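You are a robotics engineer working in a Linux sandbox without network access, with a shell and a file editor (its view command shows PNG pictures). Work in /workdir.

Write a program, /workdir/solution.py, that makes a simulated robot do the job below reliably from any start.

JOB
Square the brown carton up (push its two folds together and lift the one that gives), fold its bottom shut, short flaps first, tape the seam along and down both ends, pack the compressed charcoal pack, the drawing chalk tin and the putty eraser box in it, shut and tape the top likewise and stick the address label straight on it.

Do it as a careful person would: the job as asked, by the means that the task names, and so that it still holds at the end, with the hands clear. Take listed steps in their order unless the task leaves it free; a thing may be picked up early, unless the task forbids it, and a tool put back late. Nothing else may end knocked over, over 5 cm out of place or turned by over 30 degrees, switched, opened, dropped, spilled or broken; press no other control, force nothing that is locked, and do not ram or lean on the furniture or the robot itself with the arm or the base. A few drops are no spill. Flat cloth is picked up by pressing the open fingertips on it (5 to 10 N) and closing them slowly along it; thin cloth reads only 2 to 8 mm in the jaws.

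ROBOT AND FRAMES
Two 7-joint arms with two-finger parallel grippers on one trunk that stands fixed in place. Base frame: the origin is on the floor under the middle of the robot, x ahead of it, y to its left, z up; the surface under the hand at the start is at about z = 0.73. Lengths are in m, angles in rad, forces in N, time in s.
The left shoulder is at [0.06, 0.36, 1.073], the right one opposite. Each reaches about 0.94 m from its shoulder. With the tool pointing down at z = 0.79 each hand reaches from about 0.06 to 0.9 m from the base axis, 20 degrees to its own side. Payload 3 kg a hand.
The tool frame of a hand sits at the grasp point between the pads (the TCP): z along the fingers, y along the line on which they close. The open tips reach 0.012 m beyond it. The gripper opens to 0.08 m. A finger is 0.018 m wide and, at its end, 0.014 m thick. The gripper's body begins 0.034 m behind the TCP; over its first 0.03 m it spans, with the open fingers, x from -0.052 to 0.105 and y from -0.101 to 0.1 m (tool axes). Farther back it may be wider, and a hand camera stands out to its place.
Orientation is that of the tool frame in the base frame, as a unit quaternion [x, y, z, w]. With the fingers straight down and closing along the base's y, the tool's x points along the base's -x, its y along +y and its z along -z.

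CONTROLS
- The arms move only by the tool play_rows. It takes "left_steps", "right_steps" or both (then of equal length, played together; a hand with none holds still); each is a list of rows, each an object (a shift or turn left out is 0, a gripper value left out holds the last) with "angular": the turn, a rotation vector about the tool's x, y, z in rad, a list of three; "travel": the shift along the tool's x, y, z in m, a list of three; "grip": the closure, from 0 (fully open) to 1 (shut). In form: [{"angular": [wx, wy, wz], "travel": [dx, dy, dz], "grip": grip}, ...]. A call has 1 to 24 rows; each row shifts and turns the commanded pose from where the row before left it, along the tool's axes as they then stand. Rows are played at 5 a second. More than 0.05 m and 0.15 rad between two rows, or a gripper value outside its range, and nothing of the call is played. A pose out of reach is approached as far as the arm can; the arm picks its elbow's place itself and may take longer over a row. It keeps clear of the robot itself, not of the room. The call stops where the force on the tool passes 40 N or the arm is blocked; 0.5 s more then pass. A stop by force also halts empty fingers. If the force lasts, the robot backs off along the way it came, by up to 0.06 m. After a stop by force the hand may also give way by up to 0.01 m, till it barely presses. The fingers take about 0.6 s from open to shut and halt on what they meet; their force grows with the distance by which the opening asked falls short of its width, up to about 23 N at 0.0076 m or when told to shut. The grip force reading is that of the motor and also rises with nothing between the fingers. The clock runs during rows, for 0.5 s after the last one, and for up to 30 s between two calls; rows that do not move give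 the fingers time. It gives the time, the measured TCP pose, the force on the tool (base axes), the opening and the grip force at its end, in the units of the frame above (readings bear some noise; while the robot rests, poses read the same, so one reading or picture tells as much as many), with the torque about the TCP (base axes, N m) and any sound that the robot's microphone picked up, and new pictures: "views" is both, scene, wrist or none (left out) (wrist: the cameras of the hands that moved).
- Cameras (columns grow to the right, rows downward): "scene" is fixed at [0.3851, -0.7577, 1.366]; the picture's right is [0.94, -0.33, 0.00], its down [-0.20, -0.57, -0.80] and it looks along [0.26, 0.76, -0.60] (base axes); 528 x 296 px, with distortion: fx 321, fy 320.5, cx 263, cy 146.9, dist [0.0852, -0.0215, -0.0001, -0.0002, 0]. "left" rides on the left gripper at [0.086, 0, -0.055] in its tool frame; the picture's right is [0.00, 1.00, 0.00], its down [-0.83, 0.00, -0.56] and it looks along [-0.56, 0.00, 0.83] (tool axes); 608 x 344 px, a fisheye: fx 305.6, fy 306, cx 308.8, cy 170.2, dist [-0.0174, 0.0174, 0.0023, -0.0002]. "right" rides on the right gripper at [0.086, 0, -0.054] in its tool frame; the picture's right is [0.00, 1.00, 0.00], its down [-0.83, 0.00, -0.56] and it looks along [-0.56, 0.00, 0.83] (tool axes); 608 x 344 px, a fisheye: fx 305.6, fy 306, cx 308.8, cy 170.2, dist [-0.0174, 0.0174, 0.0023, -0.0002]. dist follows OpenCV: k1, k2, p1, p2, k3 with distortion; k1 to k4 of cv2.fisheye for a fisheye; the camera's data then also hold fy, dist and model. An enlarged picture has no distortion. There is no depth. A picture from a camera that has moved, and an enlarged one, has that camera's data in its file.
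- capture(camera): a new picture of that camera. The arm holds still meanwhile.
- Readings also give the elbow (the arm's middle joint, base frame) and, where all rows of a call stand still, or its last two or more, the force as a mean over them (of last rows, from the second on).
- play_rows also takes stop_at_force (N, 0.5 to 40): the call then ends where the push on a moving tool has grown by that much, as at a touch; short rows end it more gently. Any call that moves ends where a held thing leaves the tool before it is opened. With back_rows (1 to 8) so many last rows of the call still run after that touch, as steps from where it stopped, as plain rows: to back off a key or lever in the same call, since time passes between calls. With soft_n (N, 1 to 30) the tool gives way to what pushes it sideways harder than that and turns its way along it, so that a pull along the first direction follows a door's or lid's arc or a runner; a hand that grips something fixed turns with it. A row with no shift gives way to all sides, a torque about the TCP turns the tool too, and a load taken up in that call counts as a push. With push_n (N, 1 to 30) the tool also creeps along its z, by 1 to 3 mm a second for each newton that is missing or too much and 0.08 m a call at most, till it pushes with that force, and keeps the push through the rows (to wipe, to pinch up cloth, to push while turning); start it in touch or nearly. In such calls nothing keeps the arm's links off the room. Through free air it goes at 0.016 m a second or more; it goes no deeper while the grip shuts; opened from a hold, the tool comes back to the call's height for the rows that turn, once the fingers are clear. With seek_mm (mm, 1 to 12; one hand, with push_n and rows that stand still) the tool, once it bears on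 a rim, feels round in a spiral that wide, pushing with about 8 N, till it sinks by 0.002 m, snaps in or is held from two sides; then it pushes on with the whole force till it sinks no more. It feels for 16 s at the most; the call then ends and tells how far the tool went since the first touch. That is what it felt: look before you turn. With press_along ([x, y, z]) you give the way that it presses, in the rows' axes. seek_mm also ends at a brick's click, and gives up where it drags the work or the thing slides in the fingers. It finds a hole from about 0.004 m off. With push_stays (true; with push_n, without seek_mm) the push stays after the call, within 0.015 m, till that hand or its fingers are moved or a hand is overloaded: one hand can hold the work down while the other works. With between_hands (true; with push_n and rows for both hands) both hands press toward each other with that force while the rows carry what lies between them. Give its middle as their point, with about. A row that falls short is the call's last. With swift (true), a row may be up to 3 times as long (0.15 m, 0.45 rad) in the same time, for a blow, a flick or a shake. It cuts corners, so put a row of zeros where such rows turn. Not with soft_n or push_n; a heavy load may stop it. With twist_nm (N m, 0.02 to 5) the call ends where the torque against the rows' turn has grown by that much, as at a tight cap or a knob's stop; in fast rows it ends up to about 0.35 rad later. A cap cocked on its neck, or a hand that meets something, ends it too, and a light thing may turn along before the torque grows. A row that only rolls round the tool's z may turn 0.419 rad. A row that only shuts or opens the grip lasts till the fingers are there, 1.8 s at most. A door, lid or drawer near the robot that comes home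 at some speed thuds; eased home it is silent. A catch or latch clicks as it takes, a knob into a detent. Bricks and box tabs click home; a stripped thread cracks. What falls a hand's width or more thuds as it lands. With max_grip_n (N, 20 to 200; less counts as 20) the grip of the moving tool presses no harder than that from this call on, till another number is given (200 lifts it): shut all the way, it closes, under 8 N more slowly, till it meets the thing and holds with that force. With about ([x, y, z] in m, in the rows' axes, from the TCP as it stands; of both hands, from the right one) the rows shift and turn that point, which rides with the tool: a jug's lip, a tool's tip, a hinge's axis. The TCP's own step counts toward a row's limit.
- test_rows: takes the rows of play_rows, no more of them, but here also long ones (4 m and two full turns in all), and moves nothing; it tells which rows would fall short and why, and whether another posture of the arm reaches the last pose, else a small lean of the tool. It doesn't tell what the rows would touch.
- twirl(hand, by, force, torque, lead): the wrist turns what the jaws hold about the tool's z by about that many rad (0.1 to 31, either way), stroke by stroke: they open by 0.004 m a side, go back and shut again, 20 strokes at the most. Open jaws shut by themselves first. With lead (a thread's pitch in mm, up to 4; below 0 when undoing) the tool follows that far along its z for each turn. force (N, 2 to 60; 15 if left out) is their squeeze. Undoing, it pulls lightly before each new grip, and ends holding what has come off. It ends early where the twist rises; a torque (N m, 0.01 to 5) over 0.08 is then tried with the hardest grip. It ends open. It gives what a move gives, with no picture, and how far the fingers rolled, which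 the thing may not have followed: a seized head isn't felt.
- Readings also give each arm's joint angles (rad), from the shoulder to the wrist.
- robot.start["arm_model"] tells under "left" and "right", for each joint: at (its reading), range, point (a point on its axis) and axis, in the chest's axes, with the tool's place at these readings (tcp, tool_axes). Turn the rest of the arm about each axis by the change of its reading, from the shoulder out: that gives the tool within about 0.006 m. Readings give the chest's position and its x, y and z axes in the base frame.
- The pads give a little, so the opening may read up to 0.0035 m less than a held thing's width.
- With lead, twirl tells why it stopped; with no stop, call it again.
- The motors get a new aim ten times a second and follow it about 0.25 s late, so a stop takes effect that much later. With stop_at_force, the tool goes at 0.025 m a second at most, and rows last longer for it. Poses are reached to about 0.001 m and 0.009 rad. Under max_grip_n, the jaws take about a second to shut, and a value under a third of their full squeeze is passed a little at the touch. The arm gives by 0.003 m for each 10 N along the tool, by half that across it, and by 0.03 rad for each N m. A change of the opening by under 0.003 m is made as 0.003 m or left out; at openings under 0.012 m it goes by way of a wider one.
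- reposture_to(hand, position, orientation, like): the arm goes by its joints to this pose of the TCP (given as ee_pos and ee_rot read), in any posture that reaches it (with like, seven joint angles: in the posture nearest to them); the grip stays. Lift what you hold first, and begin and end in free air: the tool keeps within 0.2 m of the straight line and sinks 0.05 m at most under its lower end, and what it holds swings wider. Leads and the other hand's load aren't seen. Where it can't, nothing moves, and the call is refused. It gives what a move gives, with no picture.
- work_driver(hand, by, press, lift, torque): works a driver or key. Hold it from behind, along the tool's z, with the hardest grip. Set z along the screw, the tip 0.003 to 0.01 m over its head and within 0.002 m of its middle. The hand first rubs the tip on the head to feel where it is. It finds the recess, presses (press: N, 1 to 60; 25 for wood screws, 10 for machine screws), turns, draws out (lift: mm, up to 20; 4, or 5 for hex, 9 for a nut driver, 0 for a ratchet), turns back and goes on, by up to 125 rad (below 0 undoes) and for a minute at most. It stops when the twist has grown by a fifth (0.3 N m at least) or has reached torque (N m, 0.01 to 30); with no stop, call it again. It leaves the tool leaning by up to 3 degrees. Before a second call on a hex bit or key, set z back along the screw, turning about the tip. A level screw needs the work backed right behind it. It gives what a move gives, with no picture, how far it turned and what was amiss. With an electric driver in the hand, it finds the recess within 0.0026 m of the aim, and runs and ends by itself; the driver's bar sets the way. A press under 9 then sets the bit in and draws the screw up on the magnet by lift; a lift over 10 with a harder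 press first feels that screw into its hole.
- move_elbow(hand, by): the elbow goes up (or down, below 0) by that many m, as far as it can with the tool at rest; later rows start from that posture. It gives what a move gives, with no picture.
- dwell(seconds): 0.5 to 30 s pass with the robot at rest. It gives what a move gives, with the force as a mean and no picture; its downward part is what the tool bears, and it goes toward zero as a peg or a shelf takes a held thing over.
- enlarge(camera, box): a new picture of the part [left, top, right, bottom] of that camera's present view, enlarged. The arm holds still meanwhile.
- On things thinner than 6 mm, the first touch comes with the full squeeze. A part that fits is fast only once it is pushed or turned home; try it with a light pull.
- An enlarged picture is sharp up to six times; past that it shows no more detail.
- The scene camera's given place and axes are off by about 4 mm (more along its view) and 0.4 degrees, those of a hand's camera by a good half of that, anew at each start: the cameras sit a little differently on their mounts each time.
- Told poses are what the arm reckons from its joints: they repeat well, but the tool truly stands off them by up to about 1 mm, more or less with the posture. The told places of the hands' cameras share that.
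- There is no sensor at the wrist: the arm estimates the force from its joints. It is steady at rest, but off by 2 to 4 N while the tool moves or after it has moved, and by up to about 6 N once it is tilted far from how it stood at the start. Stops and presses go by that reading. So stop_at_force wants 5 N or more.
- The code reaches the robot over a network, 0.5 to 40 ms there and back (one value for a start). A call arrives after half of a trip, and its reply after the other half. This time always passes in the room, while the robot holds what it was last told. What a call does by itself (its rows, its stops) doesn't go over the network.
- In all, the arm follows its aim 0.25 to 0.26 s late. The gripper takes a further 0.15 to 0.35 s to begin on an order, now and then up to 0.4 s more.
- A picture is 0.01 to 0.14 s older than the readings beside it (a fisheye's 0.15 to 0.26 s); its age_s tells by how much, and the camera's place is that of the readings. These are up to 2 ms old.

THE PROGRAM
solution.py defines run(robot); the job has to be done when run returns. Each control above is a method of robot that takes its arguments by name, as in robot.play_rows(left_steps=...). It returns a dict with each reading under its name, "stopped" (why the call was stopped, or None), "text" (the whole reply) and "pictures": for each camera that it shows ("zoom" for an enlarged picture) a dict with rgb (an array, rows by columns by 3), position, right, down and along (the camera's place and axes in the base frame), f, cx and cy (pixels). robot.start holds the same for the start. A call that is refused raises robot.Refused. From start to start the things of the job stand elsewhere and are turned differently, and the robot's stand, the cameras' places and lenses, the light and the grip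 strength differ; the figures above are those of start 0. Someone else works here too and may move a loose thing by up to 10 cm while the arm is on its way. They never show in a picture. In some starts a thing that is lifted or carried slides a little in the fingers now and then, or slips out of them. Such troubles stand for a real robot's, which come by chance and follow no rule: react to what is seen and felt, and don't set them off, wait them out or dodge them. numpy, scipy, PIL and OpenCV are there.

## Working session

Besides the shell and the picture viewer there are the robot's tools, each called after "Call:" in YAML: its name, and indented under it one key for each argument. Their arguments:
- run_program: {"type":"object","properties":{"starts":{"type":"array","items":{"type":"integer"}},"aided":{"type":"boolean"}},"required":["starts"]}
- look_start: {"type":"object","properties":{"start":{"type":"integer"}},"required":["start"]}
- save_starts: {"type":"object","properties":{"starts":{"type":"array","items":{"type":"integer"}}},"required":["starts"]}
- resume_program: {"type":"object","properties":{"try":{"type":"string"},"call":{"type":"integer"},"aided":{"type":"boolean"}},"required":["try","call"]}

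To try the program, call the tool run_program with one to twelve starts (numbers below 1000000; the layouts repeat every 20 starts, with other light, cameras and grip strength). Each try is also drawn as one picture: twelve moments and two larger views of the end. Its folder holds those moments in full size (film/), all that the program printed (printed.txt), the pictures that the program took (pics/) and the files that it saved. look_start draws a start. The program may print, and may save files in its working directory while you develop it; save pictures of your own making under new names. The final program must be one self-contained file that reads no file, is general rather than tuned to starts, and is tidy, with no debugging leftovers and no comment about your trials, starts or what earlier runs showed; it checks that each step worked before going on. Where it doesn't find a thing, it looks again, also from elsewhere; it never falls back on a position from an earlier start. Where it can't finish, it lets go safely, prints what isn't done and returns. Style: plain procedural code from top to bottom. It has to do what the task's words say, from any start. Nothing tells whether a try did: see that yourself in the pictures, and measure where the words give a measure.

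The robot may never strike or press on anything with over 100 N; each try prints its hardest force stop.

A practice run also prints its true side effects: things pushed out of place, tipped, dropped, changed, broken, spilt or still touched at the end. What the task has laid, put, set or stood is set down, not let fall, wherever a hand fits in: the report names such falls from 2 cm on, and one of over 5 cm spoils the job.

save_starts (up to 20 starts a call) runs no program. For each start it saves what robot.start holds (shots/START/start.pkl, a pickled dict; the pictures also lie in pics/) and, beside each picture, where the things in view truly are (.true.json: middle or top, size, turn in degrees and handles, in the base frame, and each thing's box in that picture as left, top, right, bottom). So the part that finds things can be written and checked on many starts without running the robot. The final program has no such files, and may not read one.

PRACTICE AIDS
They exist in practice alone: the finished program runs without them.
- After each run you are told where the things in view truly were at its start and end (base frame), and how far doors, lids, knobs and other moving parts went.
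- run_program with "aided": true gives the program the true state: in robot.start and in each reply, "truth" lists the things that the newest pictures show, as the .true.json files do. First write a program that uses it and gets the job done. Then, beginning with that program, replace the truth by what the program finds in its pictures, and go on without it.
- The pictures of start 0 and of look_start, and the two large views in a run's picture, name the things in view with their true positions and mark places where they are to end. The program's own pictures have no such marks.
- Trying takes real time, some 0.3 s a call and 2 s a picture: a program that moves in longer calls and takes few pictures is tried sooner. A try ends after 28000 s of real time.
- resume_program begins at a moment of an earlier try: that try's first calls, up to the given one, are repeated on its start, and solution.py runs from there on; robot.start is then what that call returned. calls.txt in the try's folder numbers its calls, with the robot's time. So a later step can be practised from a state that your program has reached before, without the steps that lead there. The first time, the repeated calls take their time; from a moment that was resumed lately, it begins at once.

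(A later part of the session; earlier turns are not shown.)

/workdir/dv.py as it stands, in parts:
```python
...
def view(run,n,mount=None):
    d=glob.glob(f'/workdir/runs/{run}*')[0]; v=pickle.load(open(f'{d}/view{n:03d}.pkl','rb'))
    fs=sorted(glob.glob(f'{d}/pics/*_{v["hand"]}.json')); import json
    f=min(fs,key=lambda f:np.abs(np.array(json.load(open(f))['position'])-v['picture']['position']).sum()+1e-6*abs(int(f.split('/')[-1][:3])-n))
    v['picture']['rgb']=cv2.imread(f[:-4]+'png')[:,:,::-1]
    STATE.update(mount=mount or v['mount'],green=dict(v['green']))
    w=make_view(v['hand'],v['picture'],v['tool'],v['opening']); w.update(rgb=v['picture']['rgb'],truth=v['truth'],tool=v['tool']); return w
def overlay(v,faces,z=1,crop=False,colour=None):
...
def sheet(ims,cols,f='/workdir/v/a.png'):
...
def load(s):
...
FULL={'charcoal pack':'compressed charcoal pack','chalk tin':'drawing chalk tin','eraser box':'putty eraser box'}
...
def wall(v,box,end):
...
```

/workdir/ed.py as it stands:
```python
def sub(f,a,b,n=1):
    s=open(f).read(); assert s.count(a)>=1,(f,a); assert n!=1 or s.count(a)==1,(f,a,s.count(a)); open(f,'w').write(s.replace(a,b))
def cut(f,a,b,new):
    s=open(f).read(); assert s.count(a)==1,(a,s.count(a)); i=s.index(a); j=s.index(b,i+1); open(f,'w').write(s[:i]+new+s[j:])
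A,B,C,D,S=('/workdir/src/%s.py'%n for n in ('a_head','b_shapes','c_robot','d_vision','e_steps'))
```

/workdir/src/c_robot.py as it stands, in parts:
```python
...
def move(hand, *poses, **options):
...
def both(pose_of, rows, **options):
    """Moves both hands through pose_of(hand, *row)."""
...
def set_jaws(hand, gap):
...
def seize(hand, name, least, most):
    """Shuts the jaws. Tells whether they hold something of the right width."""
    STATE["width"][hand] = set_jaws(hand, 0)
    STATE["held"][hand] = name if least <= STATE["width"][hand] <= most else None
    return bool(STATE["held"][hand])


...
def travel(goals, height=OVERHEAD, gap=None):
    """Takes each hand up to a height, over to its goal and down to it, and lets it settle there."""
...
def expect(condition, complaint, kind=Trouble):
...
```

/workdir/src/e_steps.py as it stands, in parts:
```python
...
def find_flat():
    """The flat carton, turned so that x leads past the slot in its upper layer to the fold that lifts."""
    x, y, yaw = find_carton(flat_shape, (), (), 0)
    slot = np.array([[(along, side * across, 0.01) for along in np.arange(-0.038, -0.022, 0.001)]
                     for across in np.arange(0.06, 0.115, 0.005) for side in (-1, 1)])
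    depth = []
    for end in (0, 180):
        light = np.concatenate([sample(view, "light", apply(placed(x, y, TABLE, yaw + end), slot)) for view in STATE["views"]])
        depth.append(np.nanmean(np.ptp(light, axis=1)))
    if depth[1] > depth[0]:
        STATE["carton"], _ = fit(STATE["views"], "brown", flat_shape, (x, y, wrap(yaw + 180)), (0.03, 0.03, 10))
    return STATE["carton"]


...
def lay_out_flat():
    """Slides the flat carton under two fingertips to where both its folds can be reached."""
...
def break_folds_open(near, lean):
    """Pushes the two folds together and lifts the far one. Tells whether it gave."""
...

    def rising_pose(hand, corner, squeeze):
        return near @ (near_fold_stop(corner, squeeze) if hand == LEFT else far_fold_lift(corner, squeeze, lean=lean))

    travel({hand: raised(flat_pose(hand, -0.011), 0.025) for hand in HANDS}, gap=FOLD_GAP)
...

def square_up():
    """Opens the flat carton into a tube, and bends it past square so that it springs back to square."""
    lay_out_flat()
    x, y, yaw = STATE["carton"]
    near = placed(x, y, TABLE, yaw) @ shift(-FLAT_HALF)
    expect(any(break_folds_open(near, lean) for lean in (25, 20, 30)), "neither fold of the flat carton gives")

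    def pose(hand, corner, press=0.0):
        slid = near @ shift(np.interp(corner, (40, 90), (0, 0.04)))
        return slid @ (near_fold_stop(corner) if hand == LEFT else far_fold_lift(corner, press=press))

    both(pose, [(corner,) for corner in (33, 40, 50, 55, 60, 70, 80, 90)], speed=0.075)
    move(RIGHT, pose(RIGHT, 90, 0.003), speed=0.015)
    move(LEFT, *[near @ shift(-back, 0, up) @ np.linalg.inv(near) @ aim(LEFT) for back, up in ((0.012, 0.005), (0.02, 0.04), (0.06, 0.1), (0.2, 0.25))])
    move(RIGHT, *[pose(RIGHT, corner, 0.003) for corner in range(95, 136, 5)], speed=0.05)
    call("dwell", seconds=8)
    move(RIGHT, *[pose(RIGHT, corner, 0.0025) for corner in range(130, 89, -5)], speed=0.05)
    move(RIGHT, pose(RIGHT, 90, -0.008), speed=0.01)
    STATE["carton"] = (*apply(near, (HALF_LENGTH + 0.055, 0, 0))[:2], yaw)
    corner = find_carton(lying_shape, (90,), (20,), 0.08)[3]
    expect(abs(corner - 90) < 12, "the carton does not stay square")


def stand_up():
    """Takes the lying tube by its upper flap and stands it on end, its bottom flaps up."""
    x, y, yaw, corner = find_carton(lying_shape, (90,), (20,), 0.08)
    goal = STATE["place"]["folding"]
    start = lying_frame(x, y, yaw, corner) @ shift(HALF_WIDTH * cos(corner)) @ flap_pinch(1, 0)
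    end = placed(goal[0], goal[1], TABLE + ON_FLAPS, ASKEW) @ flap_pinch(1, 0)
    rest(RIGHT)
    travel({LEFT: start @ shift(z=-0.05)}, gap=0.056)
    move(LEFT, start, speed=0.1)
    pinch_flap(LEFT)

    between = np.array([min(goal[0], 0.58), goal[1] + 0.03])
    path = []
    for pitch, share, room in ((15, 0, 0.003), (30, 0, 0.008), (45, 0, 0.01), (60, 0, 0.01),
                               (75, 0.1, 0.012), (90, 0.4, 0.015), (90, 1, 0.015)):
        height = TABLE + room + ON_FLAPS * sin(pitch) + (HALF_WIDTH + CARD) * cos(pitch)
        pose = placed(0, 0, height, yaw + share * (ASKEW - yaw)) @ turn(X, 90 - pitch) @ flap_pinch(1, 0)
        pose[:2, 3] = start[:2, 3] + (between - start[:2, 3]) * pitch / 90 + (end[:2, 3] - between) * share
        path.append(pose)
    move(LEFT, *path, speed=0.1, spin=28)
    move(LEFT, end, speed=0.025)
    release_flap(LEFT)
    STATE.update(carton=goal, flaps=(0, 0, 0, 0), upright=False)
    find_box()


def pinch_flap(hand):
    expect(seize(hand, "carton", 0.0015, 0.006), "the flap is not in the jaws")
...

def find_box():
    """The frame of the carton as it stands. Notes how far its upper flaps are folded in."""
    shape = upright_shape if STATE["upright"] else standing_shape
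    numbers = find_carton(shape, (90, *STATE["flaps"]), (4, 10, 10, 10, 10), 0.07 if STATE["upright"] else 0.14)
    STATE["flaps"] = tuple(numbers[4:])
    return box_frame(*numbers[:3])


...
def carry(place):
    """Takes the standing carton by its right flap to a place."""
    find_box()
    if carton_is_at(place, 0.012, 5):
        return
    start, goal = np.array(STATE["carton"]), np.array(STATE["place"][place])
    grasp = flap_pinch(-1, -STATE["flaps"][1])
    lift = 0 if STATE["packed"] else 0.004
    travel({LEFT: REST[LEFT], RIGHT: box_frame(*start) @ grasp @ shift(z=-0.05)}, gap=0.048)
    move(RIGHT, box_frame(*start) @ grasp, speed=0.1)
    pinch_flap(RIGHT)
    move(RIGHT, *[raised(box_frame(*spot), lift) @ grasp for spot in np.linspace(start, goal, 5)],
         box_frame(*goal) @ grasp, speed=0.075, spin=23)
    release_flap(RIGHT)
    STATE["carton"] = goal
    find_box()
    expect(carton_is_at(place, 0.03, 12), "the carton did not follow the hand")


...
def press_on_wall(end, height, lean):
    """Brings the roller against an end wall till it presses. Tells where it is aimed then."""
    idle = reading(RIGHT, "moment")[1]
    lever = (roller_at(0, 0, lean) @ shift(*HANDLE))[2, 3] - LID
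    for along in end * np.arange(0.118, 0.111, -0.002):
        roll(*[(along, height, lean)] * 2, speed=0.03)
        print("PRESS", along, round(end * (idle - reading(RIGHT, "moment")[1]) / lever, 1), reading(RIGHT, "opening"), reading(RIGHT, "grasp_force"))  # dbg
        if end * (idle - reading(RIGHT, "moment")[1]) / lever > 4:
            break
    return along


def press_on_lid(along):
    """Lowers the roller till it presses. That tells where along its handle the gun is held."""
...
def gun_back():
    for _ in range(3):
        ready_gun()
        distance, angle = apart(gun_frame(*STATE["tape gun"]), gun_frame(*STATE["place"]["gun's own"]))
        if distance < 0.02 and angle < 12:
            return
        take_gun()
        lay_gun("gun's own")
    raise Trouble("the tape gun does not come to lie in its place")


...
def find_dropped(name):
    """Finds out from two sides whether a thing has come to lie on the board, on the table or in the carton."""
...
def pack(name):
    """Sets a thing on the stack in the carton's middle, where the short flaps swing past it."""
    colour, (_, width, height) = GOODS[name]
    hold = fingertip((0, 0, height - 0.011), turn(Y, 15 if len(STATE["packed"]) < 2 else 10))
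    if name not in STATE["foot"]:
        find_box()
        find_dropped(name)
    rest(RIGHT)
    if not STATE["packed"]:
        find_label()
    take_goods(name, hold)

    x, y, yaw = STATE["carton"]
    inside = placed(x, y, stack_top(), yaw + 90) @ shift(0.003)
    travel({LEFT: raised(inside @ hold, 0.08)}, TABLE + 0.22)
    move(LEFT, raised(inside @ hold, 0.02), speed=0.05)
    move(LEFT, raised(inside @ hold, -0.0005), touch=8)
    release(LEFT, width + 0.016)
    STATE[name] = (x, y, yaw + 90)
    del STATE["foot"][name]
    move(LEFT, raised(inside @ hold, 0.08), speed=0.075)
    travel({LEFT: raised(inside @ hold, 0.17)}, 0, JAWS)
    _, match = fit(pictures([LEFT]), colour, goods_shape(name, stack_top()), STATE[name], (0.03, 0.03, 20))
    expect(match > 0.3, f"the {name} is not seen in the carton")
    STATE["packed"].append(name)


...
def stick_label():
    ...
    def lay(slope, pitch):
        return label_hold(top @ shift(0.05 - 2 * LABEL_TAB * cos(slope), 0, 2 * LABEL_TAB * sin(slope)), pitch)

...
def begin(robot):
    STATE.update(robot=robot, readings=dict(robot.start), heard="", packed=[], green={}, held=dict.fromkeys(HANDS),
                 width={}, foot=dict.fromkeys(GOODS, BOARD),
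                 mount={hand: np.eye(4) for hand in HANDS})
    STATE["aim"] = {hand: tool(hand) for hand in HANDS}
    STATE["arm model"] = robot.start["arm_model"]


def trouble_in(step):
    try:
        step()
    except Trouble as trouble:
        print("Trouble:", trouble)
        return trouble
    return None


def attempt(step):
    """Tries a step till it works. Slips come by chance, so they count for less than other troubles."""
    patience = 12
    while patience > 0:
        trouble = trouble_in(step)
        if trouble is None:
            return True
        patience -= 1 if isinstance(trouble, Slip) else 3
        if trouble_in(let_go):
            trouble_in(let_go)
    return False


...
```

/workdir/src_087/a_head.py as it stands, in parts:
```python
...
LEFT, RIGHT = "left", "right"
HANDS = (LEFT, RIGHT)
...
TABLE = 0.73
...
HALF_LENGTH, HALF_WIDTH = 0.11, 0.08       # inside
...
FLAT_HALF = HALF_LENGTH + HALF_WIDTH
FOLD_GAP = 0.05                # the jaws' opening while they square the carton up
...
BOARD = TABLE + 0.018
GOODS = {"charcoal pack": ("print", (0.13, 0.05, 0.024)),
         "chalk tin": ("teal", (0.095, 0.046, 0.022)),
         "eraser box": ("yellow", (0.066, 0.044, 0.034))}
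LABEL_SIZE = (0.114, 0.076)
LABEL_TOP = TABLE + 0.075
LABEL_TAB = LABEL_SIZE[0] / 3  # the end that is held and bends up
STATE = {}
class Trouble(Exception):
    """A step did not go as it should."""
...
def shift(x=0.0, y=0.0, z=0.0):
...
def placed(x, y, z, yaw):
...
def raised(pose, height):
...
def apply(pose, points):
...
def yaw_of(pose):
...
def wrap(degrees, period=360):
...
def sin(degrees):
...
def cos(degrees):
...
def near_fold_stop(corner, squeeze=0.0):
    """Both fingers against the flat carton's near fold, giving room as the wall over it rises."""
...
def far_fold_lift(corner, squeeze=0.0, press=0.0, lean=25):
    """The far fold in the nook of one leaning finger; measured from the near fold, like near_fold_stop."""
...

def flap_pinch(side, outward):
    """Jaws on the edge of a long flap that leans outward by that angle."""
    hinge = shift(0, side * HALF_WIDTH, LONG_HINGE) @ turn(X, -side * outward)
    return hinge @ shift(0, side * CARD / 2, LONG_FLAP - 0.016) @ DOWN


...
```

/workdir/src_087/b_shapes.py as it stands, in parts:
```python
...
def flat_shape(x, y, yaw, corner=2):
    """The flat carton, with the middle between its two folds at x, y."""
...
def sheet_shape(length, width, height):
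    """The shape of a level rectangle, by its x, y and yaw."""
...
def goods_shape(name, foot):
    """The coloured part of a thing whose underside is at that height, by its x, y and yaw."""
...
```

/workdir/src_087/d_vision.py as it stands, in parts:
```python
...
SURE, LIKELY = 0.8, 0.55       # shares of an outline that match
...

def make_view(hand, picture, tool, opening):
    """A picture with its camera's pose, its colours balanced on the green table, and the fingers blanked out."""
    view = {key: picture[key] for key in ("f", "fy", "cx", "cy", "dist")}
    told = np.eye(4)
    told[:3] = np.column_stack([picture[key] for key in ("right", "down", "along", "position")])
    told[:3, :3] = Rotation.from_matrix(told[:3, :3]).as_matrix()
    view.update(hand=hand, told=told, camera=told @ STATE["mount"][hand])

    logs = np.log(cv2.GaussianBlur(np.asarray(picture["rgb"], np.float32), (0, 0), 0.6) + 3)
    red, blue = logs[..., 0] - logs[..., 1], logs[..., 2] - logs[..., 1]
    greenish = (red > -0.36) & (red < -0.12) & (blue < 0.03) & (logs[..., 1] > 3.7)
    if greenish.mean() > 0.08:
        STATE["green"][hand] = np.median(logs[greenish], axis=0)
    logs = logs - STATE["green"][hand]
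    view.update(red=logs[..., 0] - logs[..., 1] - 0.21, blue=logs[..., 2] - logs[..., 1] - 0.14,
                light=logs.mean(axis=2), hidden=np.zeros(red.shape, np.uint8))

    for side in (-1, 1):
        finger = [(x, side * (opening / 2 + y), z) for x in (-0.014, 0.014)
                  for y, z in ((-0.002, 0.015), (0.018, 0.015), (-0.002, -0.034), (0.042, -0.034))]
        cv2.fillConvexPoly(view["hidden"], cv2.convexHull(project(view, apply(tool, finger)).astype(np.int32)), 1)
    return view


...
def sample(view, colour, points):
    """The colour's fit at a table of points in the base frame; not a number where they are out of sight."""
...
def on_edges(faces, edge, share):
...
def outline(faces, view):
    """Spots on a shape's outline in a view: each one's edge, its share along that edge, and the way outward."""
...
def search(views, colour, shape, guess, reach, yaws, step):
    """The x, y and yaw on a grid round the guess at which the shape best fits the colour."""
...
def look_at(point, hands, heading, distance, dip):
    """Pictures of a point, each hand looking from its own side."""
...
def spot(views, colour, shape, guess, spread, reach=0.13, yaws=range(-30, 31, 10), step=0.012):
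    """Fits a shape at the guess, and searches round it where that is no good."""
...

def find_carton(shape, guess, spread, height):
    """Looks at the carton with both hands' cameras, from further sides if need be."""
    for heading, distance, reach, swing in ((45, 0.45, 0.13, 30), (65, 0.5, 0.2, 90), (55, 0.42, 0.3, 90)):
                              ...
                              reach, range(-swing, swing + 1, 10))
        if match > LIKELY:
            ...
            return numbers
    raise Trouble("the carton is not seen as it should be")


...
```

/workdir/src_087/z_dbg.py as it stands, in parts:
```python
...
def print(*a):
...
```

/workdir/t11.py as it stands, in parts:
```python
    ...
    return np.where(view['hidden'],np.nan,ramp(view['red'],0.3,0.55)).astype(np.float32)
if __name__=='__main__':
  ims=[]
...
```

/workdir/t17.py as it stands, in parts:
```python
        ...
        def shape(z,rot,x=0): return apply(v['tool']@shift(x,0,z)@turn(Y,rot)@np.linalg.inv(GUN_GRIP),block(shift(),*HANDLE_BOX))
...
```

View /workdir/v/a.png

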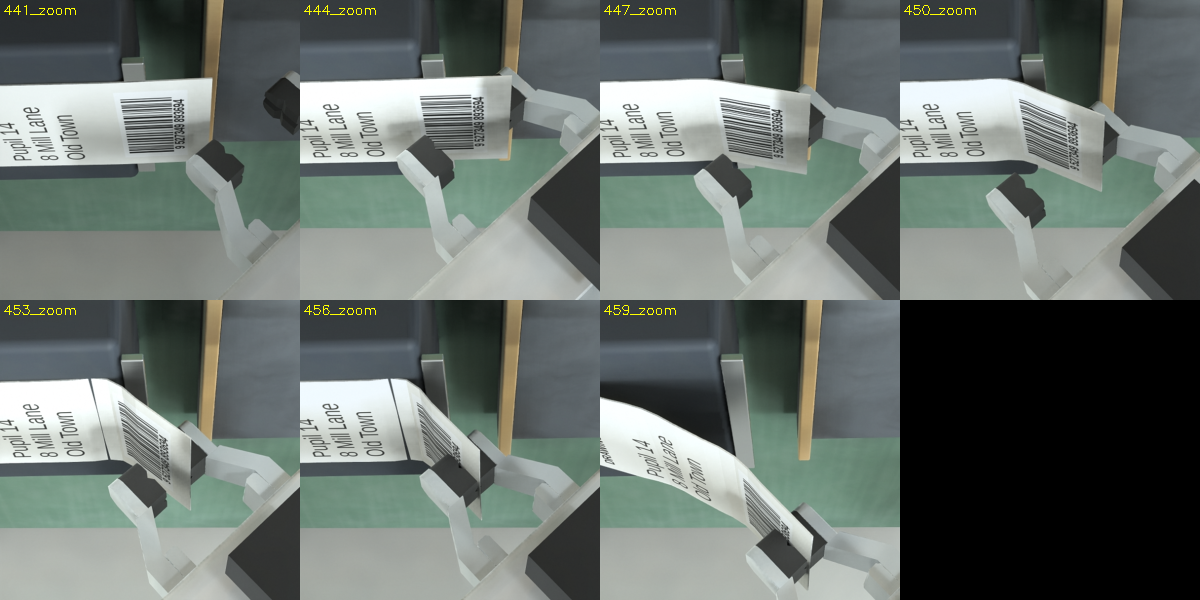

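```bash
cd /workdir; python3 - <<'E'
from ed import *
sub(S,'0, 2 * LABEL_TAB * sin(slope))','0, 2 * LABEL_TAB * sin(slope) - 0.002)')
E
cat > t18.py <<'E'
exec(open('dv.py').read())
import cam,os
rows=[]
for s in sorted(map(int,os.listdir('shots'))):
    st=cam.load(f'shots/{s}/start.pkl')
    for h in HANDS:
        rgb=st['pictures'][h]['rgb']; logs=np.log(cv2.GaussianBlur(np.asarray(rgb,np.float32),(0,0),0.6)+3)
        g=cv2.blur(2*logs[...,1]-logs[...,0]-logs[...,2],(9,9))
        top=np.percentile(g,90); m=np.abs(g-top)<0.06
        med=np.median(logs[m],axis=0); r,b=logs[...,0]-logs[...,1],logs[...,2]-logs[...,1]
        m2=(np.hypot(r-(med[0]-med[1]),b-(med[2]-med[1]))<0.12)
        med2=np.median(logs[m2],axis=0)
        old=(r>-0.36)&(r<-0.12)&(b<0.03)&(logs[...,1]>3.7); mo=np.median(logs[old],axis=0)
        hp=logs[...,1]-cv2.blur(logs[...,1],(5,5))
        sharp=np.percentile(np.abs(cv2.Laplacian(logs[...,1],cv2.CV_32F)),99.5)
        rows.append((s,h=='right',m.mean(),m2.mean(),old.mean(),med2[0]-med2[1],med2[2]-med2[1],np.exp(med2[1]),np.abs(med2-mo).max(),r[m2].std(),sharp,(rgb.max(2)>=254).mean()))
R=np.array(rows,float); names='s right m m2 old red blue G dOld noise sharp sat'.split()
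for i,n in enumerate(names[2:],2):
    o=np.argsort(R[:,i]); print(n,np.percentile(R[:,i],[0,5,50,95,100]).round(3),'lo',[(int(R[k,0]),'LR'[int(R[k,1])]) for k in o[:3]],'hi',[(int(R[k,0]),'LR'[int(R[k,1])]) for k in o[-3:]])
E
python3 t18.py
```

```text
m [0.238 0.287 0.357 0.402 0.421] lo [(1034, 'L'), (34, 'L'), (55, 'R')] hi [(1036, 'L'), (12, 'L'), (1004, 'L')]
m2 [0.268 0.318 0.388 0.43  0.449] lo [(1034, 'L'), (34, 'L'), (55, 'R')] hi [(12, 'L'), (1036, 'L'), (1004, 'L')]
old [0.005 0.292 0.385 0.43  0.443] lo [(55, 'R'), (1015, 'L'), (29, 'R')] hi [(1004, 'L'), (1006, 'R'), (1036, 'L')]
red [-0.284 -0.244 -0.196 -0.143 -0.088] lo [(26, 'R'), (10, 'L'), (28, 'L')] hi [(29, 'R'), (1015, 'L'), (55, 'R')]
blue [-0.22  -0.199 -0.132 -0.072 -0.026] lo [(31, 'L'), (23, 'R'), (1037, 'R')] hi [(1023, 'L'), (26, 'R'), (14, 'R')]
G [ 90.415 102.929 124.842 157.376 180.738] lo [(1008, 'L'), (0, 'L'), (55, 'L')] hi [(1030, 'L'), (1033, 'R'), (36, 'R')]
dOld [0.    0.    0.001 0.007 0.079] lo [(1009, 'R'), (1024, 'L'), (1008, 'R')] hi [(12, 'R'), (1015, 'L'), (55, 'R')]
noise [0.015 0.016 0.019 0.022 0.024] lo [(21, 'L'), (1004, 'L'), (5, 'L')] hi [(55, 'R'), (22, 'R'), (17, 'R')]
sharp [0.212 0.256 0.389 0.61  0.831] lo [(55, 'R'), (1025, 'R'), (31, 'L')] hi [(1036, 'L'), (27, 'L'), (24, 'L')]
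sat [0.    0.    0.004 0.052 0.102] lo [(0, 'L'), (2, 'L'), (3, 'L')] hi [(36, 'R'), (1003, 'R'), (1030, 'L')]
```

```bash
cd /workdir; python3 - <<'E'
from ed import *
cut(D,'''    red, blue = logs[..., 0] - logs[..., 1], logs[..., 2] - logs[..., 1]
    greenish''','''    view.update(red=''','''    logs = logs - table_colour(hand, logs)
''')
sub(D,'hidden=np.zeros(red.shape, np.uint8))','hidden=np.zeros(logs.shape[:2], np.uint8))')
sub(D,'def make_view(','''def table_colour(hand, logs):
    """The table's colour in a picture: at first that of the greenest large part, later that of what looks alike."""
    if hand not in STATE["green"]:
        green = cv2.blur(2 * logs[..., 1] - logs[..., 0] - logs[..., 2], (9, 9))
        STATE["green"][hand] = np.median(logs[np.abs(green - np.percentile(green, 90)) < 0.06], axis=0)
    off = logs - STATE["green"][hand]
    alike = (np.ptp(off, axis=2) < 0.12) & (off[..., 1] > -1)
    if alike.mean() > 0.08:
        STATE["green"][hand] = np.median(logs[alike], axis=0)
    return STATE["green"][hand]


def make_view(''')
E
cat > t19.py <<'E'
exec(open('dv.py').read())
import os,multiprocessing as mp
def one(s):
    T,V=load(s); out={}; rng=np.random.default_rng(s)
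    def test(key,v,colour,shape,t,yaws,per=180,step=0.01):
        g=np.array(t)+[*rng.uniform(-0.05,0.05,2),rng.uniform(-40,40)]
        f=shape(*t); e,sh,o=outline(f,v); seen=~np.isnan(sample(v,'light',on_edges(f,e,sh)[None]))
        if seen.mean()<0.8: return
        n,q=spot([v],colour,shape,g,(0.03,0.03,20),0.13,yaws,step)
        out[key]=(q,1000*np.hypot(*(n[:2]-t[:2])),abs(wrap(n[2]-t[2],per)))
    for h in HANDS:
        for n,full in FULL.items():
            if full in T and h==LEFT: t=T[full]; test(n,V[h],GOODS[n][0],goods_shape(n,BOARD),np.array([*t['centre'][:2],t['yaw']]),range(-180,180,15))
        if h==LEFT and 'address label' in T: t=T['address label']; test('label',V[h],'white',sheet_shape(*LABEL_SIZE,LABEL_TOP),np.array([*t['centre'][:2],t['yaw']+90]),range(-180,180,15))
        if h==RIGHT and 'red tape gun' in T:
            t=T['red tape gun']; x,y,a=*t['centre'][:2],t['yaw']; test('gun',V[h],'red',gun_shape,np.array([x+0.0355*cos(a)-0.0085*sin(a),y+0.0355*sin(a)+0.0085*cos(a),a]),range(-180,180,15),360)
        t=T['brown carton']; x,y,a=*t['centre'][:2],t['yaw']; test('flat'+h,V[h],'brown',flat_shape,np.array([x+0.08*cos(a),y+0.08*sin(a),a]),range(-60,61,10),step=0.012)
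    return s,out
S_=sorted(map(int,os.listdir('shots')))
if sys.argv[1:]: S_=[s for s in S_ if s>=int(sys.argv[1])]
with mp.Pool(os.cpu_count()) as p: R=dict(p.map(one,S_))
for k in ('charcoal pack','chalk tin','eraser box','label','gun','flatleft','flatright'):
    L=sorted((o[k][0],o[k][1],o[k][2],s) for s,o in R.items() if k in o)
    if not L: continue
    A_=np.array(L); print(k,len(L),'q med %.2f'%np.median(A_[:,0]),'err med %.1f'%np.median(A_[:,1]),'| low q',[(s,round(q,2),round(e)) for q,e,a,s in L[:4]],'| big err',[(s,round(q,2),round(e),round(a)) for q,e,a,s in sorted(L,key=lambda l:-l[1])[:3]])
E
time python3 t19.py 2>&1 | sed 's/np.float64//g'
```

```text
charcoal pack 73 q med 0.93 err med 2.4 | low q [(1010, (0.69), 2), (1031, (0.69), 21), (26, (0.7), 2), (1028, (0.74), 0)] | big err [(1031, (0.69), 21, 0), (28, (0.85), 17, 1), (1001, (0.95), 8, 1)]
chalk tin 43 q med 0.97 err med 2.6 | low q [(1022, (0.62), 4), (7, (0.69), 1), (1025, (0.75), 3), (22, (0.88), 4)] | big err [(2, (0.9), 8, 0), (1001, (1.0), 7, 1), (1016, (1.0), 6, 0)]
eraser box 51 q med 1.00 err med 2.6 | low q [(1010, (0.96), 3), (1012, (0.97), 3), (1028, (1.0), 0), (1025, (1.0), 0)] | big err [(1016, (1.0), 8, 0), (16, (1.0), 8, 0), (1001, (1.0), 7, 0)]
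label 60 q med 1.00 err med 2.4 | low q [(16, (0.85), 3), (35, (0.87), 5), (6, (0.91), 2), (30, (0.94), 2)] | big err [(34, (1.0), 8, 0), (1016, (1.0), 7, 0), (1026, (1.0), 7, 0)]
gun 13 q med 0.97 err med 4.7 | low q [(1026, (0.95), 2), (1035, (0.96), 8), (1015, (0.96), 6), (26, (0.96), 2)] | big err [(1035, (0.96), 8, 0), (28, (0.96), 8, 0), (1023, (0.97), 6, 0)]
flatleft 19 q med 1.00 err med 3.2 | low q [(1009, (0.5), 3), (1016, (0.93), 10), (6, (0.93), 7), (35, (0.94), 4)] | big err [(1016, (0.93), 10, 1), (6, (0.93), 7, 0), (39, (1.0), 7, 0)]
flatright 40 q med 1.00 err med 2.2 | low q [(1022, (0.6), 0), (16, (0.67), 6), (14, (0.85), 5), (38, (0.92), 1)] | big err [(25, (1.0), 7, 0), (27, (1.0), 6, 0), (16, (0.67), 6, 0)]
real	0m57.340s
user	1m51.430s
sys	0m0.343s
```

```bash
cd /workdir; cat > t20.py <<'E'
exec(open('dv.py').read())
ims=[]
for s in (1031,28,1010):
    T,V=load(s); t=T[FULL['charcoal pack']]; f=goods_shape('charcoal pack',BOARD)(*t['centre'][:2],t['yaw'])
    ims+= [overlay(V[LEFT],f,2,True),overlay(V[LEFT],f,2,True,'print')]
ims2=[]
for s,h in ((1009,LEFT),(1022,RIGHT),(16,RIGHT)):
    T,V=load(s); t=T['brown carton']; x,y,a=*t['centre'][:2],t['yaw']; f=flat_shape(x+0.08*cos(a),y+0.08*sin(a),a)
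    ims2+= [cv2.resize(m,None,fx=.6,fy=.6,interpolation=cv2.INTER_AREA) for m in (overlay(V[h],f,1,True),overlay(V[h],f,1,True,'brown'))]
sheet(ims+ims2,6)
E
python3 t20.py
```

```text
(no output)
```

View /workdir/v/a.png

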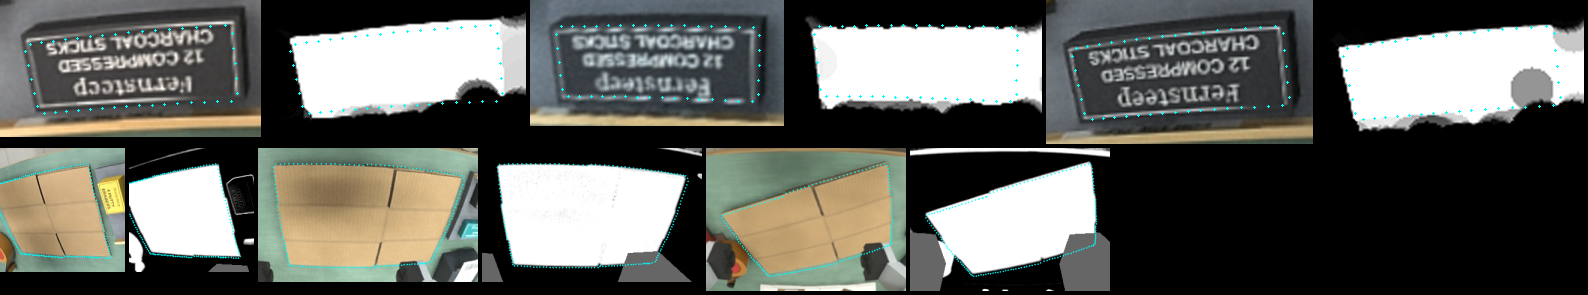

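```bash
cd /workdir; cat > t21.py <<'E'
exec(open('dv.py').read())
import re,multiprocessing as mp
jobs=[]
for d in sorted(glob.glob('runs/0[789]*')):
    try: L=open(d+'/dbg.txt').read()
    except: continue
    for n in sorted(set(re.findall(r'fit (\d+) print',L))): jobs.append((d[5:],int(n)))
def one(j):
    try: v=view(*j)
    except Exception as e: return None
    t=v['truth'].get(FULL['charcoal pack'])
    if not t or abs(t['centre'][2]-0.76)>0.002: return None
    tr=np.array([*t['centre'][:2],t['yaw']]); rng=np.random.default_rng(j[1]); out=[]
    f=goods_shape('charcoal pack',BOARD)
    for k in range(3):
        n,q=spot([v],'print',f,tr+[*rng.uniform(-0.02,0.02,2),rng.uniform(-10,10)],(0.03,0.03,20),0.13,range(-90,90,15),0.01)
        out.append((round(1000*np.hypot(*(n[:2]-tr[:2])),1),round(q,2)))
    return (*max(out),round(np.linalg.norm(v['camera'][:3,3]-t['centre']),2),j)
with mp.Pool(2) as p: R=[r for r in p.map(one,jobs) if r]
for lo,hi in ((0,0.28),(0.28,1)):
    Q=sorted([r for r in R if lo<r[2]<=hi],reverse=True); print(len(Q),'med',np.median([r[0] for r in Q]),np.median([r[1] for r in Q]),'minq',min(r[1] for r in Q),Q[:4])
E
python3 t21.py | sed 's/np.float64//g'
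```

```text
57 med 1.5 1.0 minq 0.98 [((3.6), (1.0), (0.22), ('075_start8', 194)), ((3.5), (1.0), (0.22), ('084_start31', 209)), ((3.1), (1.0), (0.22), ('087_start31', 221)), ((2.7), (1.0), (0.22), ('087_start23', 239))]
57 med 1.2 0.95 minq 0.68 [((14.6), (0.72), (0.39), ('087_start31', 219)), ((4.5), (0.68), (0.35), ('087_start37', 238)), ((3.5), (1.0), (0.4), ('075_start8', 192)), ((3.1), (1.0), (0.39), ('075_start3', 196))]
```

```bash
cd /workdir; cat > t22.py <<'E'
import glob,pickle,re,numpy as np,os
n=0
for d in sorted(glob.glob('runs/0[6-9]*')+glob.glob('runs/1*')):
    if not os.path.exists(d+'/log.txt'): continue
    L=open(d+'/log.txt').read().split('\n')
    if not L[0].startswith('1 '): continue
    n+=1; last=None
    for l in L:
        m=re.search(r' c\[([^]]*)\]',l)
        if m:
            c=np.array(eval('['+m.group(1)+']'))
            if last is not None and np.linalg.norm(c-last[0])>0.008 and (' capt ' in l or 'look_at' in l or 'straighten' in l): print(d[5:],'carton',last[1],l.split(' |')[0][:50],(c-last[0]).round(3))
            last=(c,l.split()[0])
    prev={}
    for f in sorted(glob.glob(d+'/view*.pkl')):
        for k,t in pickle.load(open(f,'rb'))['truth'].items():
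            if 'carton' in k or 'gun' in k: continue
            c=np.array(t['centre'])
            if k in prev and np.linalg.norm(c-prev[k][0])>0.012 and abs(c[2]-prev[k][0][2])<0.003 and c[1]>0: print(d[5:],k,prev[k][1],f[-7:-4],(c-prev[k][0]).round(3))
            prev[k]=(c,f[-7:-4])
print(n,'runs')
E
python3 t22.py; grep -h "Trouble" runs/0[789]*/printed.txt | sed 's/#[0-9]*//; s/(the readings.*//' | cut -c1-90 | sort | uniq -c | sort -rn | head -40
```

```text
071_start8 carton 22 30 t0 capt pictures:572<look_at:579 [-0.009 -0.097  0.   ]
071_start9 compressed charcoal pack 182 188 [-0.029 -0.007  0.   ]
074_start2 carton 23 31 t0 capt pictures:579<look_at:586 [-0.013 -0.096  0.   ]
075_start4 carton 23 31 t0 capt pictures:584<look_at:591 [ 0.078 -0.083  0.   ]
075_start5 carton 25 33 t0 capt pictures:584<look_at:591 [-0.051 -0.043  0.   ]
077_start2 carton 25 33 t0 capt pictures:611<look_at:618 [-0.012 -0.095  0.   ]
077_start4 carton 23 31 t0 capt pictures:611<look_at:618 [ 0.078 -0.082  0.   ]
084_start22 carton 23 52 t0 capt pictures:632<look_at:639 [-0.021 -0.142  0.   ]
084_start25 carton 25 53 t0 capt pictures:632<look_at:639 [-0.05  -0.088  0.   ]
084_start25 putty eraser box 237 245 [-0.073 -0.038  0.   ]
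087_start22 carton 27 37 t0 capt pictures:673<look_at:680 [-0.02  -0.095  0.   ]
087_start27 compressed charcoal pack 231 239 [0.001 0.025 0.   ]
087_start27 putty eraser box 275 283 [-0.016  0.09   0.   ]
087_start31 carton 39 60 t0 capt pictures:673<look_at:680 [ 0.001 -0.043  0.   ]
087_start37 compressed charcoal pack 230 238 [0.    0.026 0.   ]
087_start39 carton 30 41 t0 capt pictures:673<look_at:680 [-0.012 -0.084  0.   ]
44 runs
     21 [7 ] Trouble: the tape gun has slid in the jaws
     10 [10 ] Trouble: the charcoal pack does not come into the jaws
      7 Trouble: the tape gun is not to be seen
      6 Trouble: a pose is out of reach
      4 [6 ] Trouble while letting go: stopped in row 2 (left hand): the arm was blocked (forearm 
      4 Trouble: the tape gun has slid in the jaws
      3 [2 ] Trouble: the carton is not seen as it should be
      3 Trouble: the tape gun slipped out of the jaws
      3 Trouble: the address label is not to be seen
      3 Trouble: a hand met something beside the flat carton
      3 <run_path>.Trouble: a pose is out of reach
      3     raise Trouble(reply["stopped"] or "a pose is out of reach")
      2 [8 ] Trouble: stopped in row 5 (left hand): the force on the tool passed its limit at 40 N
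      2 [7 ] Trouble: stopped in row 4 (right hand): the held thing left the tool; the commanded p
      2 [5 ] Trouble: stopped in row 1 (right hand): the held thing left the tool; the commanded p
      2 [3 ] Trouble: a hand met something beside the flat carton
      2 [15 ] Trouble: the tape gun has slid in the jaws
      2 [11 ] Trouble: stopped in row 3 (left hand): the arm was blocked (forearm on something out
      2 [10 ] Trouble: the hand met something over the charcoal pack
      1 [7 ] Trouble: the tape gun is not to be seen
      1 [7 ] Trouble: the tape gun has twisted in the jaws
      1 [7 ] Trouble: the roller does not meet the carton
      1 [7 ] Trouble: stopped in row 9 (right hand): the held thing left the tool; the commanded p
      1 [7 ] Trouble: a pose is out of reach
      1 [7 ] Trouble while letting go: stopped in row 12 (right hand): the held thing left the too
      1 [7 ] Trouble while letting go: a pose is out of reach
      1 [6 ] Trouble: stopped in row 8 (left hand): the arm was blocked (forearm on something outs
      1 [6 ] Trouble: stopped in row 6 (left hand): the arm was blocked (forearm on something outs
      1 [6 ] Trouble: stopped in row 20 (right hand): the force on the tool passed its limit at 44
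      1 [6 ] Trouble: stopped in row 19 (left hand): the force on the tool passed its limit at 48 
      1 [6 ] Trouble: stopped in row 12 (left hand): the arm was blocked; the commanded pose is no
      1 [6 ] Trouble: stopped in row 10 (left hand): the arm was blocked (forearm on something out
      1 [5 ] Trouble: stopped in row 1 (left hand): the held thing left the tool; the commanded po
      1 [5 ] Trouble while letting go: stopped in row 2 (right hand): the held thing left the tool
      1 [3 ] Trouble: stopped in row 10 (right hand): the force on the tool passed its limit at 50
      1 [15 ] Trouble: stopped in row 18 (right hand): the force on the tool passed its limit at 4
      1 [12 ] Trouble: stopped in row 3 (left hand): the held thing left the tool; the commanded p
      1 [12 ] Trouble: stopped in row 3 (left hand): the force on the tool passed its limit at 54 
      1 [12 ] Trouble: stopped in row 3 (left hand): the force on the tool passed its limit at 48 
      1 [12 ] Trouble: stopped in row 3 (left hand): the force on the tool passed its limit at 43 
```

```bash
cd /workdir; python3 - <<'E'
from ed import *
cut(S,'def square_up():','''    move(RIGHT, pose(RIGHT, 90, 0.003), speed=0.015)''','''def take_by_folds():
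    """Gets the opening carton between the hands. Gives the frame of its near fold, and the angle between its walls."""
    if not STATE["opened"]:
        lay_out_flat()
        x, y, yaw = STATE["carton"]
        near = placed(x, y, TABLE, yaw) @ shift(-FLAT_HALF)
        expect(any(break_folds_open(near, lean) for lean in (25, 20, 30)), "neither fold of the flat carton gives")
        STATE.update(opened=True, carton=(*apply(near, (HALF_LENGTH, 0, 0))[:2], yaw))
        return near, 26
    x, y, yaw, corner = find_carton(lying_shape, (), (), 0.05, [(corner,) for corner in (15, 35, 60, 85)])
    near = placed(x, y, TABLE, yaw) @ shift(-HALF_LENGTH)
    travel({hand: raised(near @ fold_hold(hand, corner, -0.008), 0.03) for hand in HANDS}, gap=FOLD_GAP)
    both(lambda hand, squeeze: near @ fold_hold(hand, corner, squeeze), [(-0.008,), (0,)], speed=0.04)
    return near, min(corner, 85)


def square_up():
    """Opens the flat carton into a tube, and bends it past square so that it springs back to square."""
    near, first = take_by_folds()

    def pose(hand, corner, press=0.0):
        slid = near @ shift(np.interp(corner, (max(40, first), 90), (0, 0.0008 * (90 - max(40, first)))))
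        return slid @ fold_hold(hand, corner, press=press)

    both(pose, [(corner,) for corner in (33, 40, 50, 55, 60, 70, 80, 90) if corner > first], speed=0.075)
''')
E
grep -n "def near_fold_stop" -B2 -A16 src/a_head.py | head -5
```

```text
155-# ---------------------------------------------------------------- where the hands go on the carton
156-
157:def near_fold_stop(corner, squeeze=0.0):
158-    """Both fingers against the flat carton's near fold, giving room as the wall over it rises."""
159-    room = max(0, 0.042 + (CARD - 0.058 * cos(corner)) / sin(corner))
```

```bash
cd /workdir; python3 - <<'E'
from ed import *
cut(S,'def take_by_folds():','''def square_up():''','''def take_by_folds():
    """Gets the opening carton between the hands. Gives the frame of its near fold, and the angle between its walls."""
    if STATE["opened"]:
        _, (x, y, yaw, corner) = find_carton(0.05, *[(lying_shape, (corner,), (20,)) for corner in (35, 85, 60, 5)])
        if corner > 12:
            near = placed(x, y, TABLE, yaw) @ shift(-HALF_LENGTH)
            travel({hand: raised(near @ fold_hold(hand, corner, -0.008), 0.03) for hand in HANDS}, gap=FOLD_GAP)
            both(lambda hand, squeeze: near @ fold_hold(hand, corner, squeeze), [(-0.008,), (0,)], speed=0.04)
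            return near, min(corner, 85)
    lay_out_flat()
    x, y, yaw = STATE["carton"]
    near = placed(x, y, TABLE, yaw) @ shift(-FLAT_HALF)
    STATE["opened"] = True
    expect(any(break_folds_open(near, lean) for lean in (25, 20, 30)), "neither fold of the flat carton gives")
    return near, 26


''')
sub(S,'''        slid = near @ shift(np.interp(corner, (max(40, first), 90), (0, 0.0008 * (90 - max(40, first)))))
''','''        slid = near @ shift(0.0008 * max(0, min(corner, 90) - max(40, first)))
''')
sub(S,'''    def rising_pose(hand, corner, squeeze):
        return near @ (near_fold_stop(corner, squeeze) if hand == LEFT else far_fold_lift(corner, squeeze, lean=lean))
''','''    def rising_pose(hand, corner, squeeze):
        return near @ fold_hold(hand, corner, squeeze, lean=lean)
''')
sub(A,'''def flap_pinch(''','''def fold_hold(hand, corner, squeeze=0.0, **lift):
    return near_fold_stop(corner, squeeze) if hand == LEFT else far_fold_lift(corner, squeeze, **lift)


def flap_pinch(''')
sub(S,'''    STATE["carton"] = (*apply(near, (HALF_LENGTH + 0.055, 0, 0))[:2], yaw)
    corner = find_carton(lying_shape, (90,), (20,), 0.08)[3]
''','''    STATE["carton"] = (*apply(near, (HALF_LENGTH + 0.055, 0, 0))[:2], yaw_of(near))
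    _, (*_, corner) = find_carton(0.08, (lying_shape, (90,), (20,)))
''')
sub(S,'''    """Takes the lying tube by its upper flap and stands it on end, its bottom flaps up."""
    x, y, yaw, corner = find_carton(lying_shape, (90,), (20,), 0.08)
''','''    """Takes the lying tube by its upper flap and stands it on end, its bottom flaps up."""
    shape, (x, y, yaw, corner, *_) = find_carton(0.08, (lying_shape, (90,), (20,)), box_form())
    if shape is not lying_shape:
        return
''')
sub(S,'''    STATE.update(carton=goal, flaps=(0, 0, 0, 0), upright=False)
''','''    STATE["carton"] = goal
''')
cut(S,'def find_box():','''    STATE["flaps"] = tuple(''','''def box_form():
    return upright_shape if STATE["upright"] else standing_shape, (90, *STATE["flaps"]), (4, 10, 10, 10, 10)


def find_box():
    """The frame of the carton as it stands. Notes how far its upper flaps are folded in."""
    _, numbers = find_carton(0.07 if STATE["upright"] else 0.14, box_form())
''')
sub(S,'x, y, yaw = find_carton(flat_shape, (), (), 0)','_, (x, y, yaw) = find_carton(0, (flat_shape, (), ()))')
cut(D,'def find_carton(','''    raise Trouble("the carton is not seen''','''def find_carton(height, *forms):
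    """Looks at the carton with both hands' cameras, from further sides if need be.

    A form is a shape, a guess at its angles and their spread. Gives the shape that fits best, and its numbers.
    """
    for heading, distance, reach, swing in ((45, 0.45, 0.13, 30), (65, 0.5, 0.2, 90), (55, 0.42, 0.3, 90)):
        STATE["views"] = look_at((*STATE["carton"][:2], TABLE + height), HANDS, heading, distance, 46)
        fits = [spot(STATE["views"], "brown", shape, (*STATE["carton"], *angles), (0.03, 0.03, 10, *spread),
                     reach, range(-swing, swing + 1, 10)) for shape, angles, spread in forms]
        best = np.argmax([match for _, match in fits])
        numbers, match = fits[best]
        if match > LIKELY:
            STATE["carton"] = numbers[:3]
            return forms[best][0], numbers
''')
sub(S,'''width={}, foot=dict.fromkeys(GOODS, BOARD),
''','''width={}, foot=dict.fromkeys(GOODS, BOARD), opened=False, upright=False, flaps=(0, 0, 0, 0),
''')
sub(S,'''    if name not in STATE["foot"]:
        find_box()
        find_dropped(name)
''','''    find_box()
    if name not in STATE["foot"]:
        find_dropped(name)
''')
sub(S,'''            break
    return along
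''','''            return along
    expect(end < 0, "the roller does not meet the carton's far end")
    return along
''')
sub(S,'''    except Trouble as trouble:
''','''    except (Trouble, STATE["robot"].Refused) as trouble:
''')
sub(S,'''        if trouble_in(let_go):
            trouble_in(let_go)
''','''        for _ in range(3):
            if not trouble_in(let_go):
                break
''')
sub(C,'''    STATE["width"][hand] = set_jaws(hand, 0)
''','''    STATE["held"][hand], STATE["width"][hand] = name, 0
    STATE["width"][hand] = set_jaws(hand, 0)
''')
E
grep -h PRESS runs/087*/dbg.txt runs/091*/dbg.txt | awk '$2>0{printf "%.3f:%s ",$2,$3} $2>0 && $3>4{printf "| "}'; echo; grep -h PRESS runs/087*/dbg.txt runs/091*/dbg.txt | awk '$2<0{printf "%.3f:%s ",$2,$3} $2<0 && $3>4{printf "| "}'
```

```text
0.118:5.2 | 0.118:5.9 | 0.118:2.5 0.116:2.9 0.114:4.3 | 0.118:4.8 | 0.118:4.9 | 0.118:3.7 0.116:4.8 | 0.118:5.0 | 0.118:2.9 0.116:3.3 0.114:3.6 0.112:3.8 0.118:5.5 | 0.118:5.1 | 0.118:3.9 0.116:4.3 | 0.118:4.3 | 0.118:3.8 0.116:4.5 | 0.118:2.7 0.116:4.9 | 0.118:4.8 | 0.118:4.4 | 0.118:4.3 | 0.118:4.7 | 
-0.118:5.7 | -0.118:7.6 | -0.118:7.7 | -0.118:7.8 | -0.118:7.2 | -0.118:7.1 | -0.118:4.9 | -0.118:5.0 | -0.118:5.2 | -0.118:4.1 | -0.118:5.3 | -0.118:6.8 | -0.118:6.3 | -0.118:5.8 | -0.118:3.7 -0.116:4.4 | -0.118:6.8 | -0.118:5.6 | -0.118:6.1 | 
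```

```bash
cd /workdir; for r in runs/08[47]* runs/091*; do echo -n "$(basename $r): "; grep -h PRESS $r/dbg.txt | awk '{printf "%.3f:%s/%s/%s  ",$2,$3,$4*1000,$5}'; echo; done | cut -c1-260; python3 - <<'E'
import cam
st=cam.load('/workdir/shots/55/start.pkl'); print([k for k in st]); print(st['text'][:300])
E
```

```text
084_start22: 
084_start24: 0.118:3.6/22.1/23.9  0.116:4.2/22.1/23.5  -0.118:4.9/22.7/23.3  
084_start25: 0.118:2.8/21.8/39.9  0.116:5.1/21.8/40.1  -0.118:7.1/21.8/40.0  0.118:5.7/21.8/39.6  -0.118:5.2/21.8/39.7  
084_start26: 
084_start27: 0.118:3.6/21.8/27.7  0.116:3.9/21.8/27.7  0.114:4.7/22/27.5  -0.118:3.0/22.4/27.7  -0.116:3.6/22.5/28.4  -0.114:3.2/22.9/27.8  -0.112:4.8/23.1/27.7  
084_start28: 0.118:4.4/22.1/25.9  -0.118:4.6/22.8/25.7  0.118:3.8/22.1/25.8  0.116:4.4/22.1/25.7  -0.118:4.9/22.5/25.6  
084_start30: 0.118:3.8/22.1/25.0  0.116:3.5/22.1/25.0  0.114:3.3/22.4/24.7  0.112:3.4/22.4/24.9  -0.118:3.1/22.4/25.1  -0.116:3.1/22.7/25.4  -0.114:4.7/23/25.4  0.118:4.4/22.1/25.0  -0.118:4.6/22.7/25.0  
084_start31: 0.118:3.9/21.9/40.0  0.116:4.3/21.9/39.9  -0.118:7.2/21.9/39.5  0.118:5.2/21.9/40.3  -0.118:5.5/21.9/39.7  
087_start22: 0.118:5.2/21.9/43.3  -0.118:5.7/21.9/42.8  0.118:5.9/21.9/43.3  -0.118:7.6/21.9/43.3  
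087_start23: 0.118:2.5/21.9/40.1  0.116:2.9/21.9/40.1  0.114:4.3/21.9/40.4  -0.118:7.7/22.1/40.0  0.118:4.8/21.9/39.9  -0.118:7.8/22.1/39.9  
087_start26: 0.118:4.9/21.8/44.3  -0.118:7.2/21.8/43.7  0.118:3.7/21.8/43.6  0.116:4.8/21.8/43.4  -0.118:7.1/22.1/44.3  
087_start27: 0.118:5.0/21.8/28.1  -0.118:4.9/22.5/27.7  0.118:2.9/21.8/28.0  0.116:3.3/22/28.1  0.114:3.6/22.2/28.6  0.112:3.8/22.4/27.9  -0.118:5.0/23.1/27.9  
087_start31: 0.118:5.5/21.9/40.3  -0.118:5.2/21.9/39.4  0.118:5.1/21.9/40.1  -0.118:4.1/21.9/40.0  
087_start32: 0.118:3.9/22/31.8  0.116:4.3/22/31.8  -0.118:5.3/22/32.0  0.118:4.3/22/32.0  -0.118:6.8/22.4/32.1  
087_start37: 0.118:3.8/21.8/33.7  0.116:4.5/21.8/34.2  -0.118:6.3/22.1/34.5  0.118:2.7/21.8/33.9  0.116:4.9/21.8/34.0  -0.118:5.8/22.3/34.1  
087_start39: 0.118:4.8/22/28.4  -0.118:3.7/22/28.8  -0.116:4.4/22/28.9  0.118:4.4/21.8/29.4  -0.118:6.8/22.2/28.8  
091_start52: 0.118:4.3/21.9/34.2  -0.118:5.6/22.1/34.1  0.118:4.7/21.9/34.2  -0.118:6.1/22.1/33.6  
['stopped', 'text', 'time', 'left_ee_pos', 'left_ee_rot', 'left_contact_force', 'left_moment', 'left_opening', 'left_grasp_force', 'left_joint angles', 'left_elbow', 'right_ee_pos', 'right_ee_rot', 'right_contact_force', 'right_moment', 'right_opening', 'right_grasp_force', 'right_joint angles', 'right_elbow', 'chest position', 'chest axes', 'pictures', 'arm_model']
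time: 0.0
left_ee_pos: [0.5035, 0.1579, 1.0621]
left_ee_rot: [0.0, 1.0, 0.0, 0.001]
left_contact_force: [0.0, 0.0, 0.0]
left_moment: [0.0, 0.0, 0.0]
left_opening: 0.0801
left_grasp_force: 0.0
left_joint angles: [0.326, -0.169, 0.098, 2.286, 0.019, 1.023, 0.414]
left_elbow: [0.0839, 0.3429, 1.398]
ri
```

```bash
cd /workdir; sed -n '41,60p' dv.py; cat > t23.py <<'E'
exec(open('dv.py').read())
def best_wall(run,lo,hi,end):
    d=glob.glob(f'runs/{run}*')[0]; best=None; c=None
    for f in sorted(glob.glob(d+'/view*.pkl')):
        n=int(f[-7:-4]); p=pickle.load(open(f,'rb')); t=p['truth'].get('brown carton')
        if t: c=t
        if not lo<=n<=hi: continue
        a=wrap(c['yaw'],180); box=placed(*c['centre'],a)@shift(0,0.0818,0); w=apply(box,(end*0.1135,0,0)); e=np.array(p['picture']['position'])-w
        s=end*(e@box[:3,0])/np.linalg.norm(e)**2*(-e@p['picture']['along']/np.linalg.norm(e)>0.8)
        if best is None or s>best[0]: best=(s,n,box)
    v=view(run,best[1]); im=wall(v,best[2],end); cv2.putText(im,f'{run[4:]} {best[1]} {end}',(10,200),0,0.45,(255,255,255),1); return im
def st(run,k): return int(glob.glob(f'runs/{run}*/state_{k:02d}_*')[0][:-4].split('_')[-1])
if __name__=='__main__':
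    ims=[]
    for run in ('084_start30','084_start24','087_start27','084_start28','087_start39'):
        try: ims.append(best_wall(run,st(run,9)-2,st(run,9)+30,-1))
        except Exception as e: print(run,e)
    for run in ('087_start27','087_start39','084_start30','084_start28'):
        try: ims+= [best_wall(run,st(run,16)-2,999,e) for e in (-1,1)]
        except Exception as e: print(run,e)
    sheet(ims,5)
E
python3 t23.py
```

```text
    return im
```

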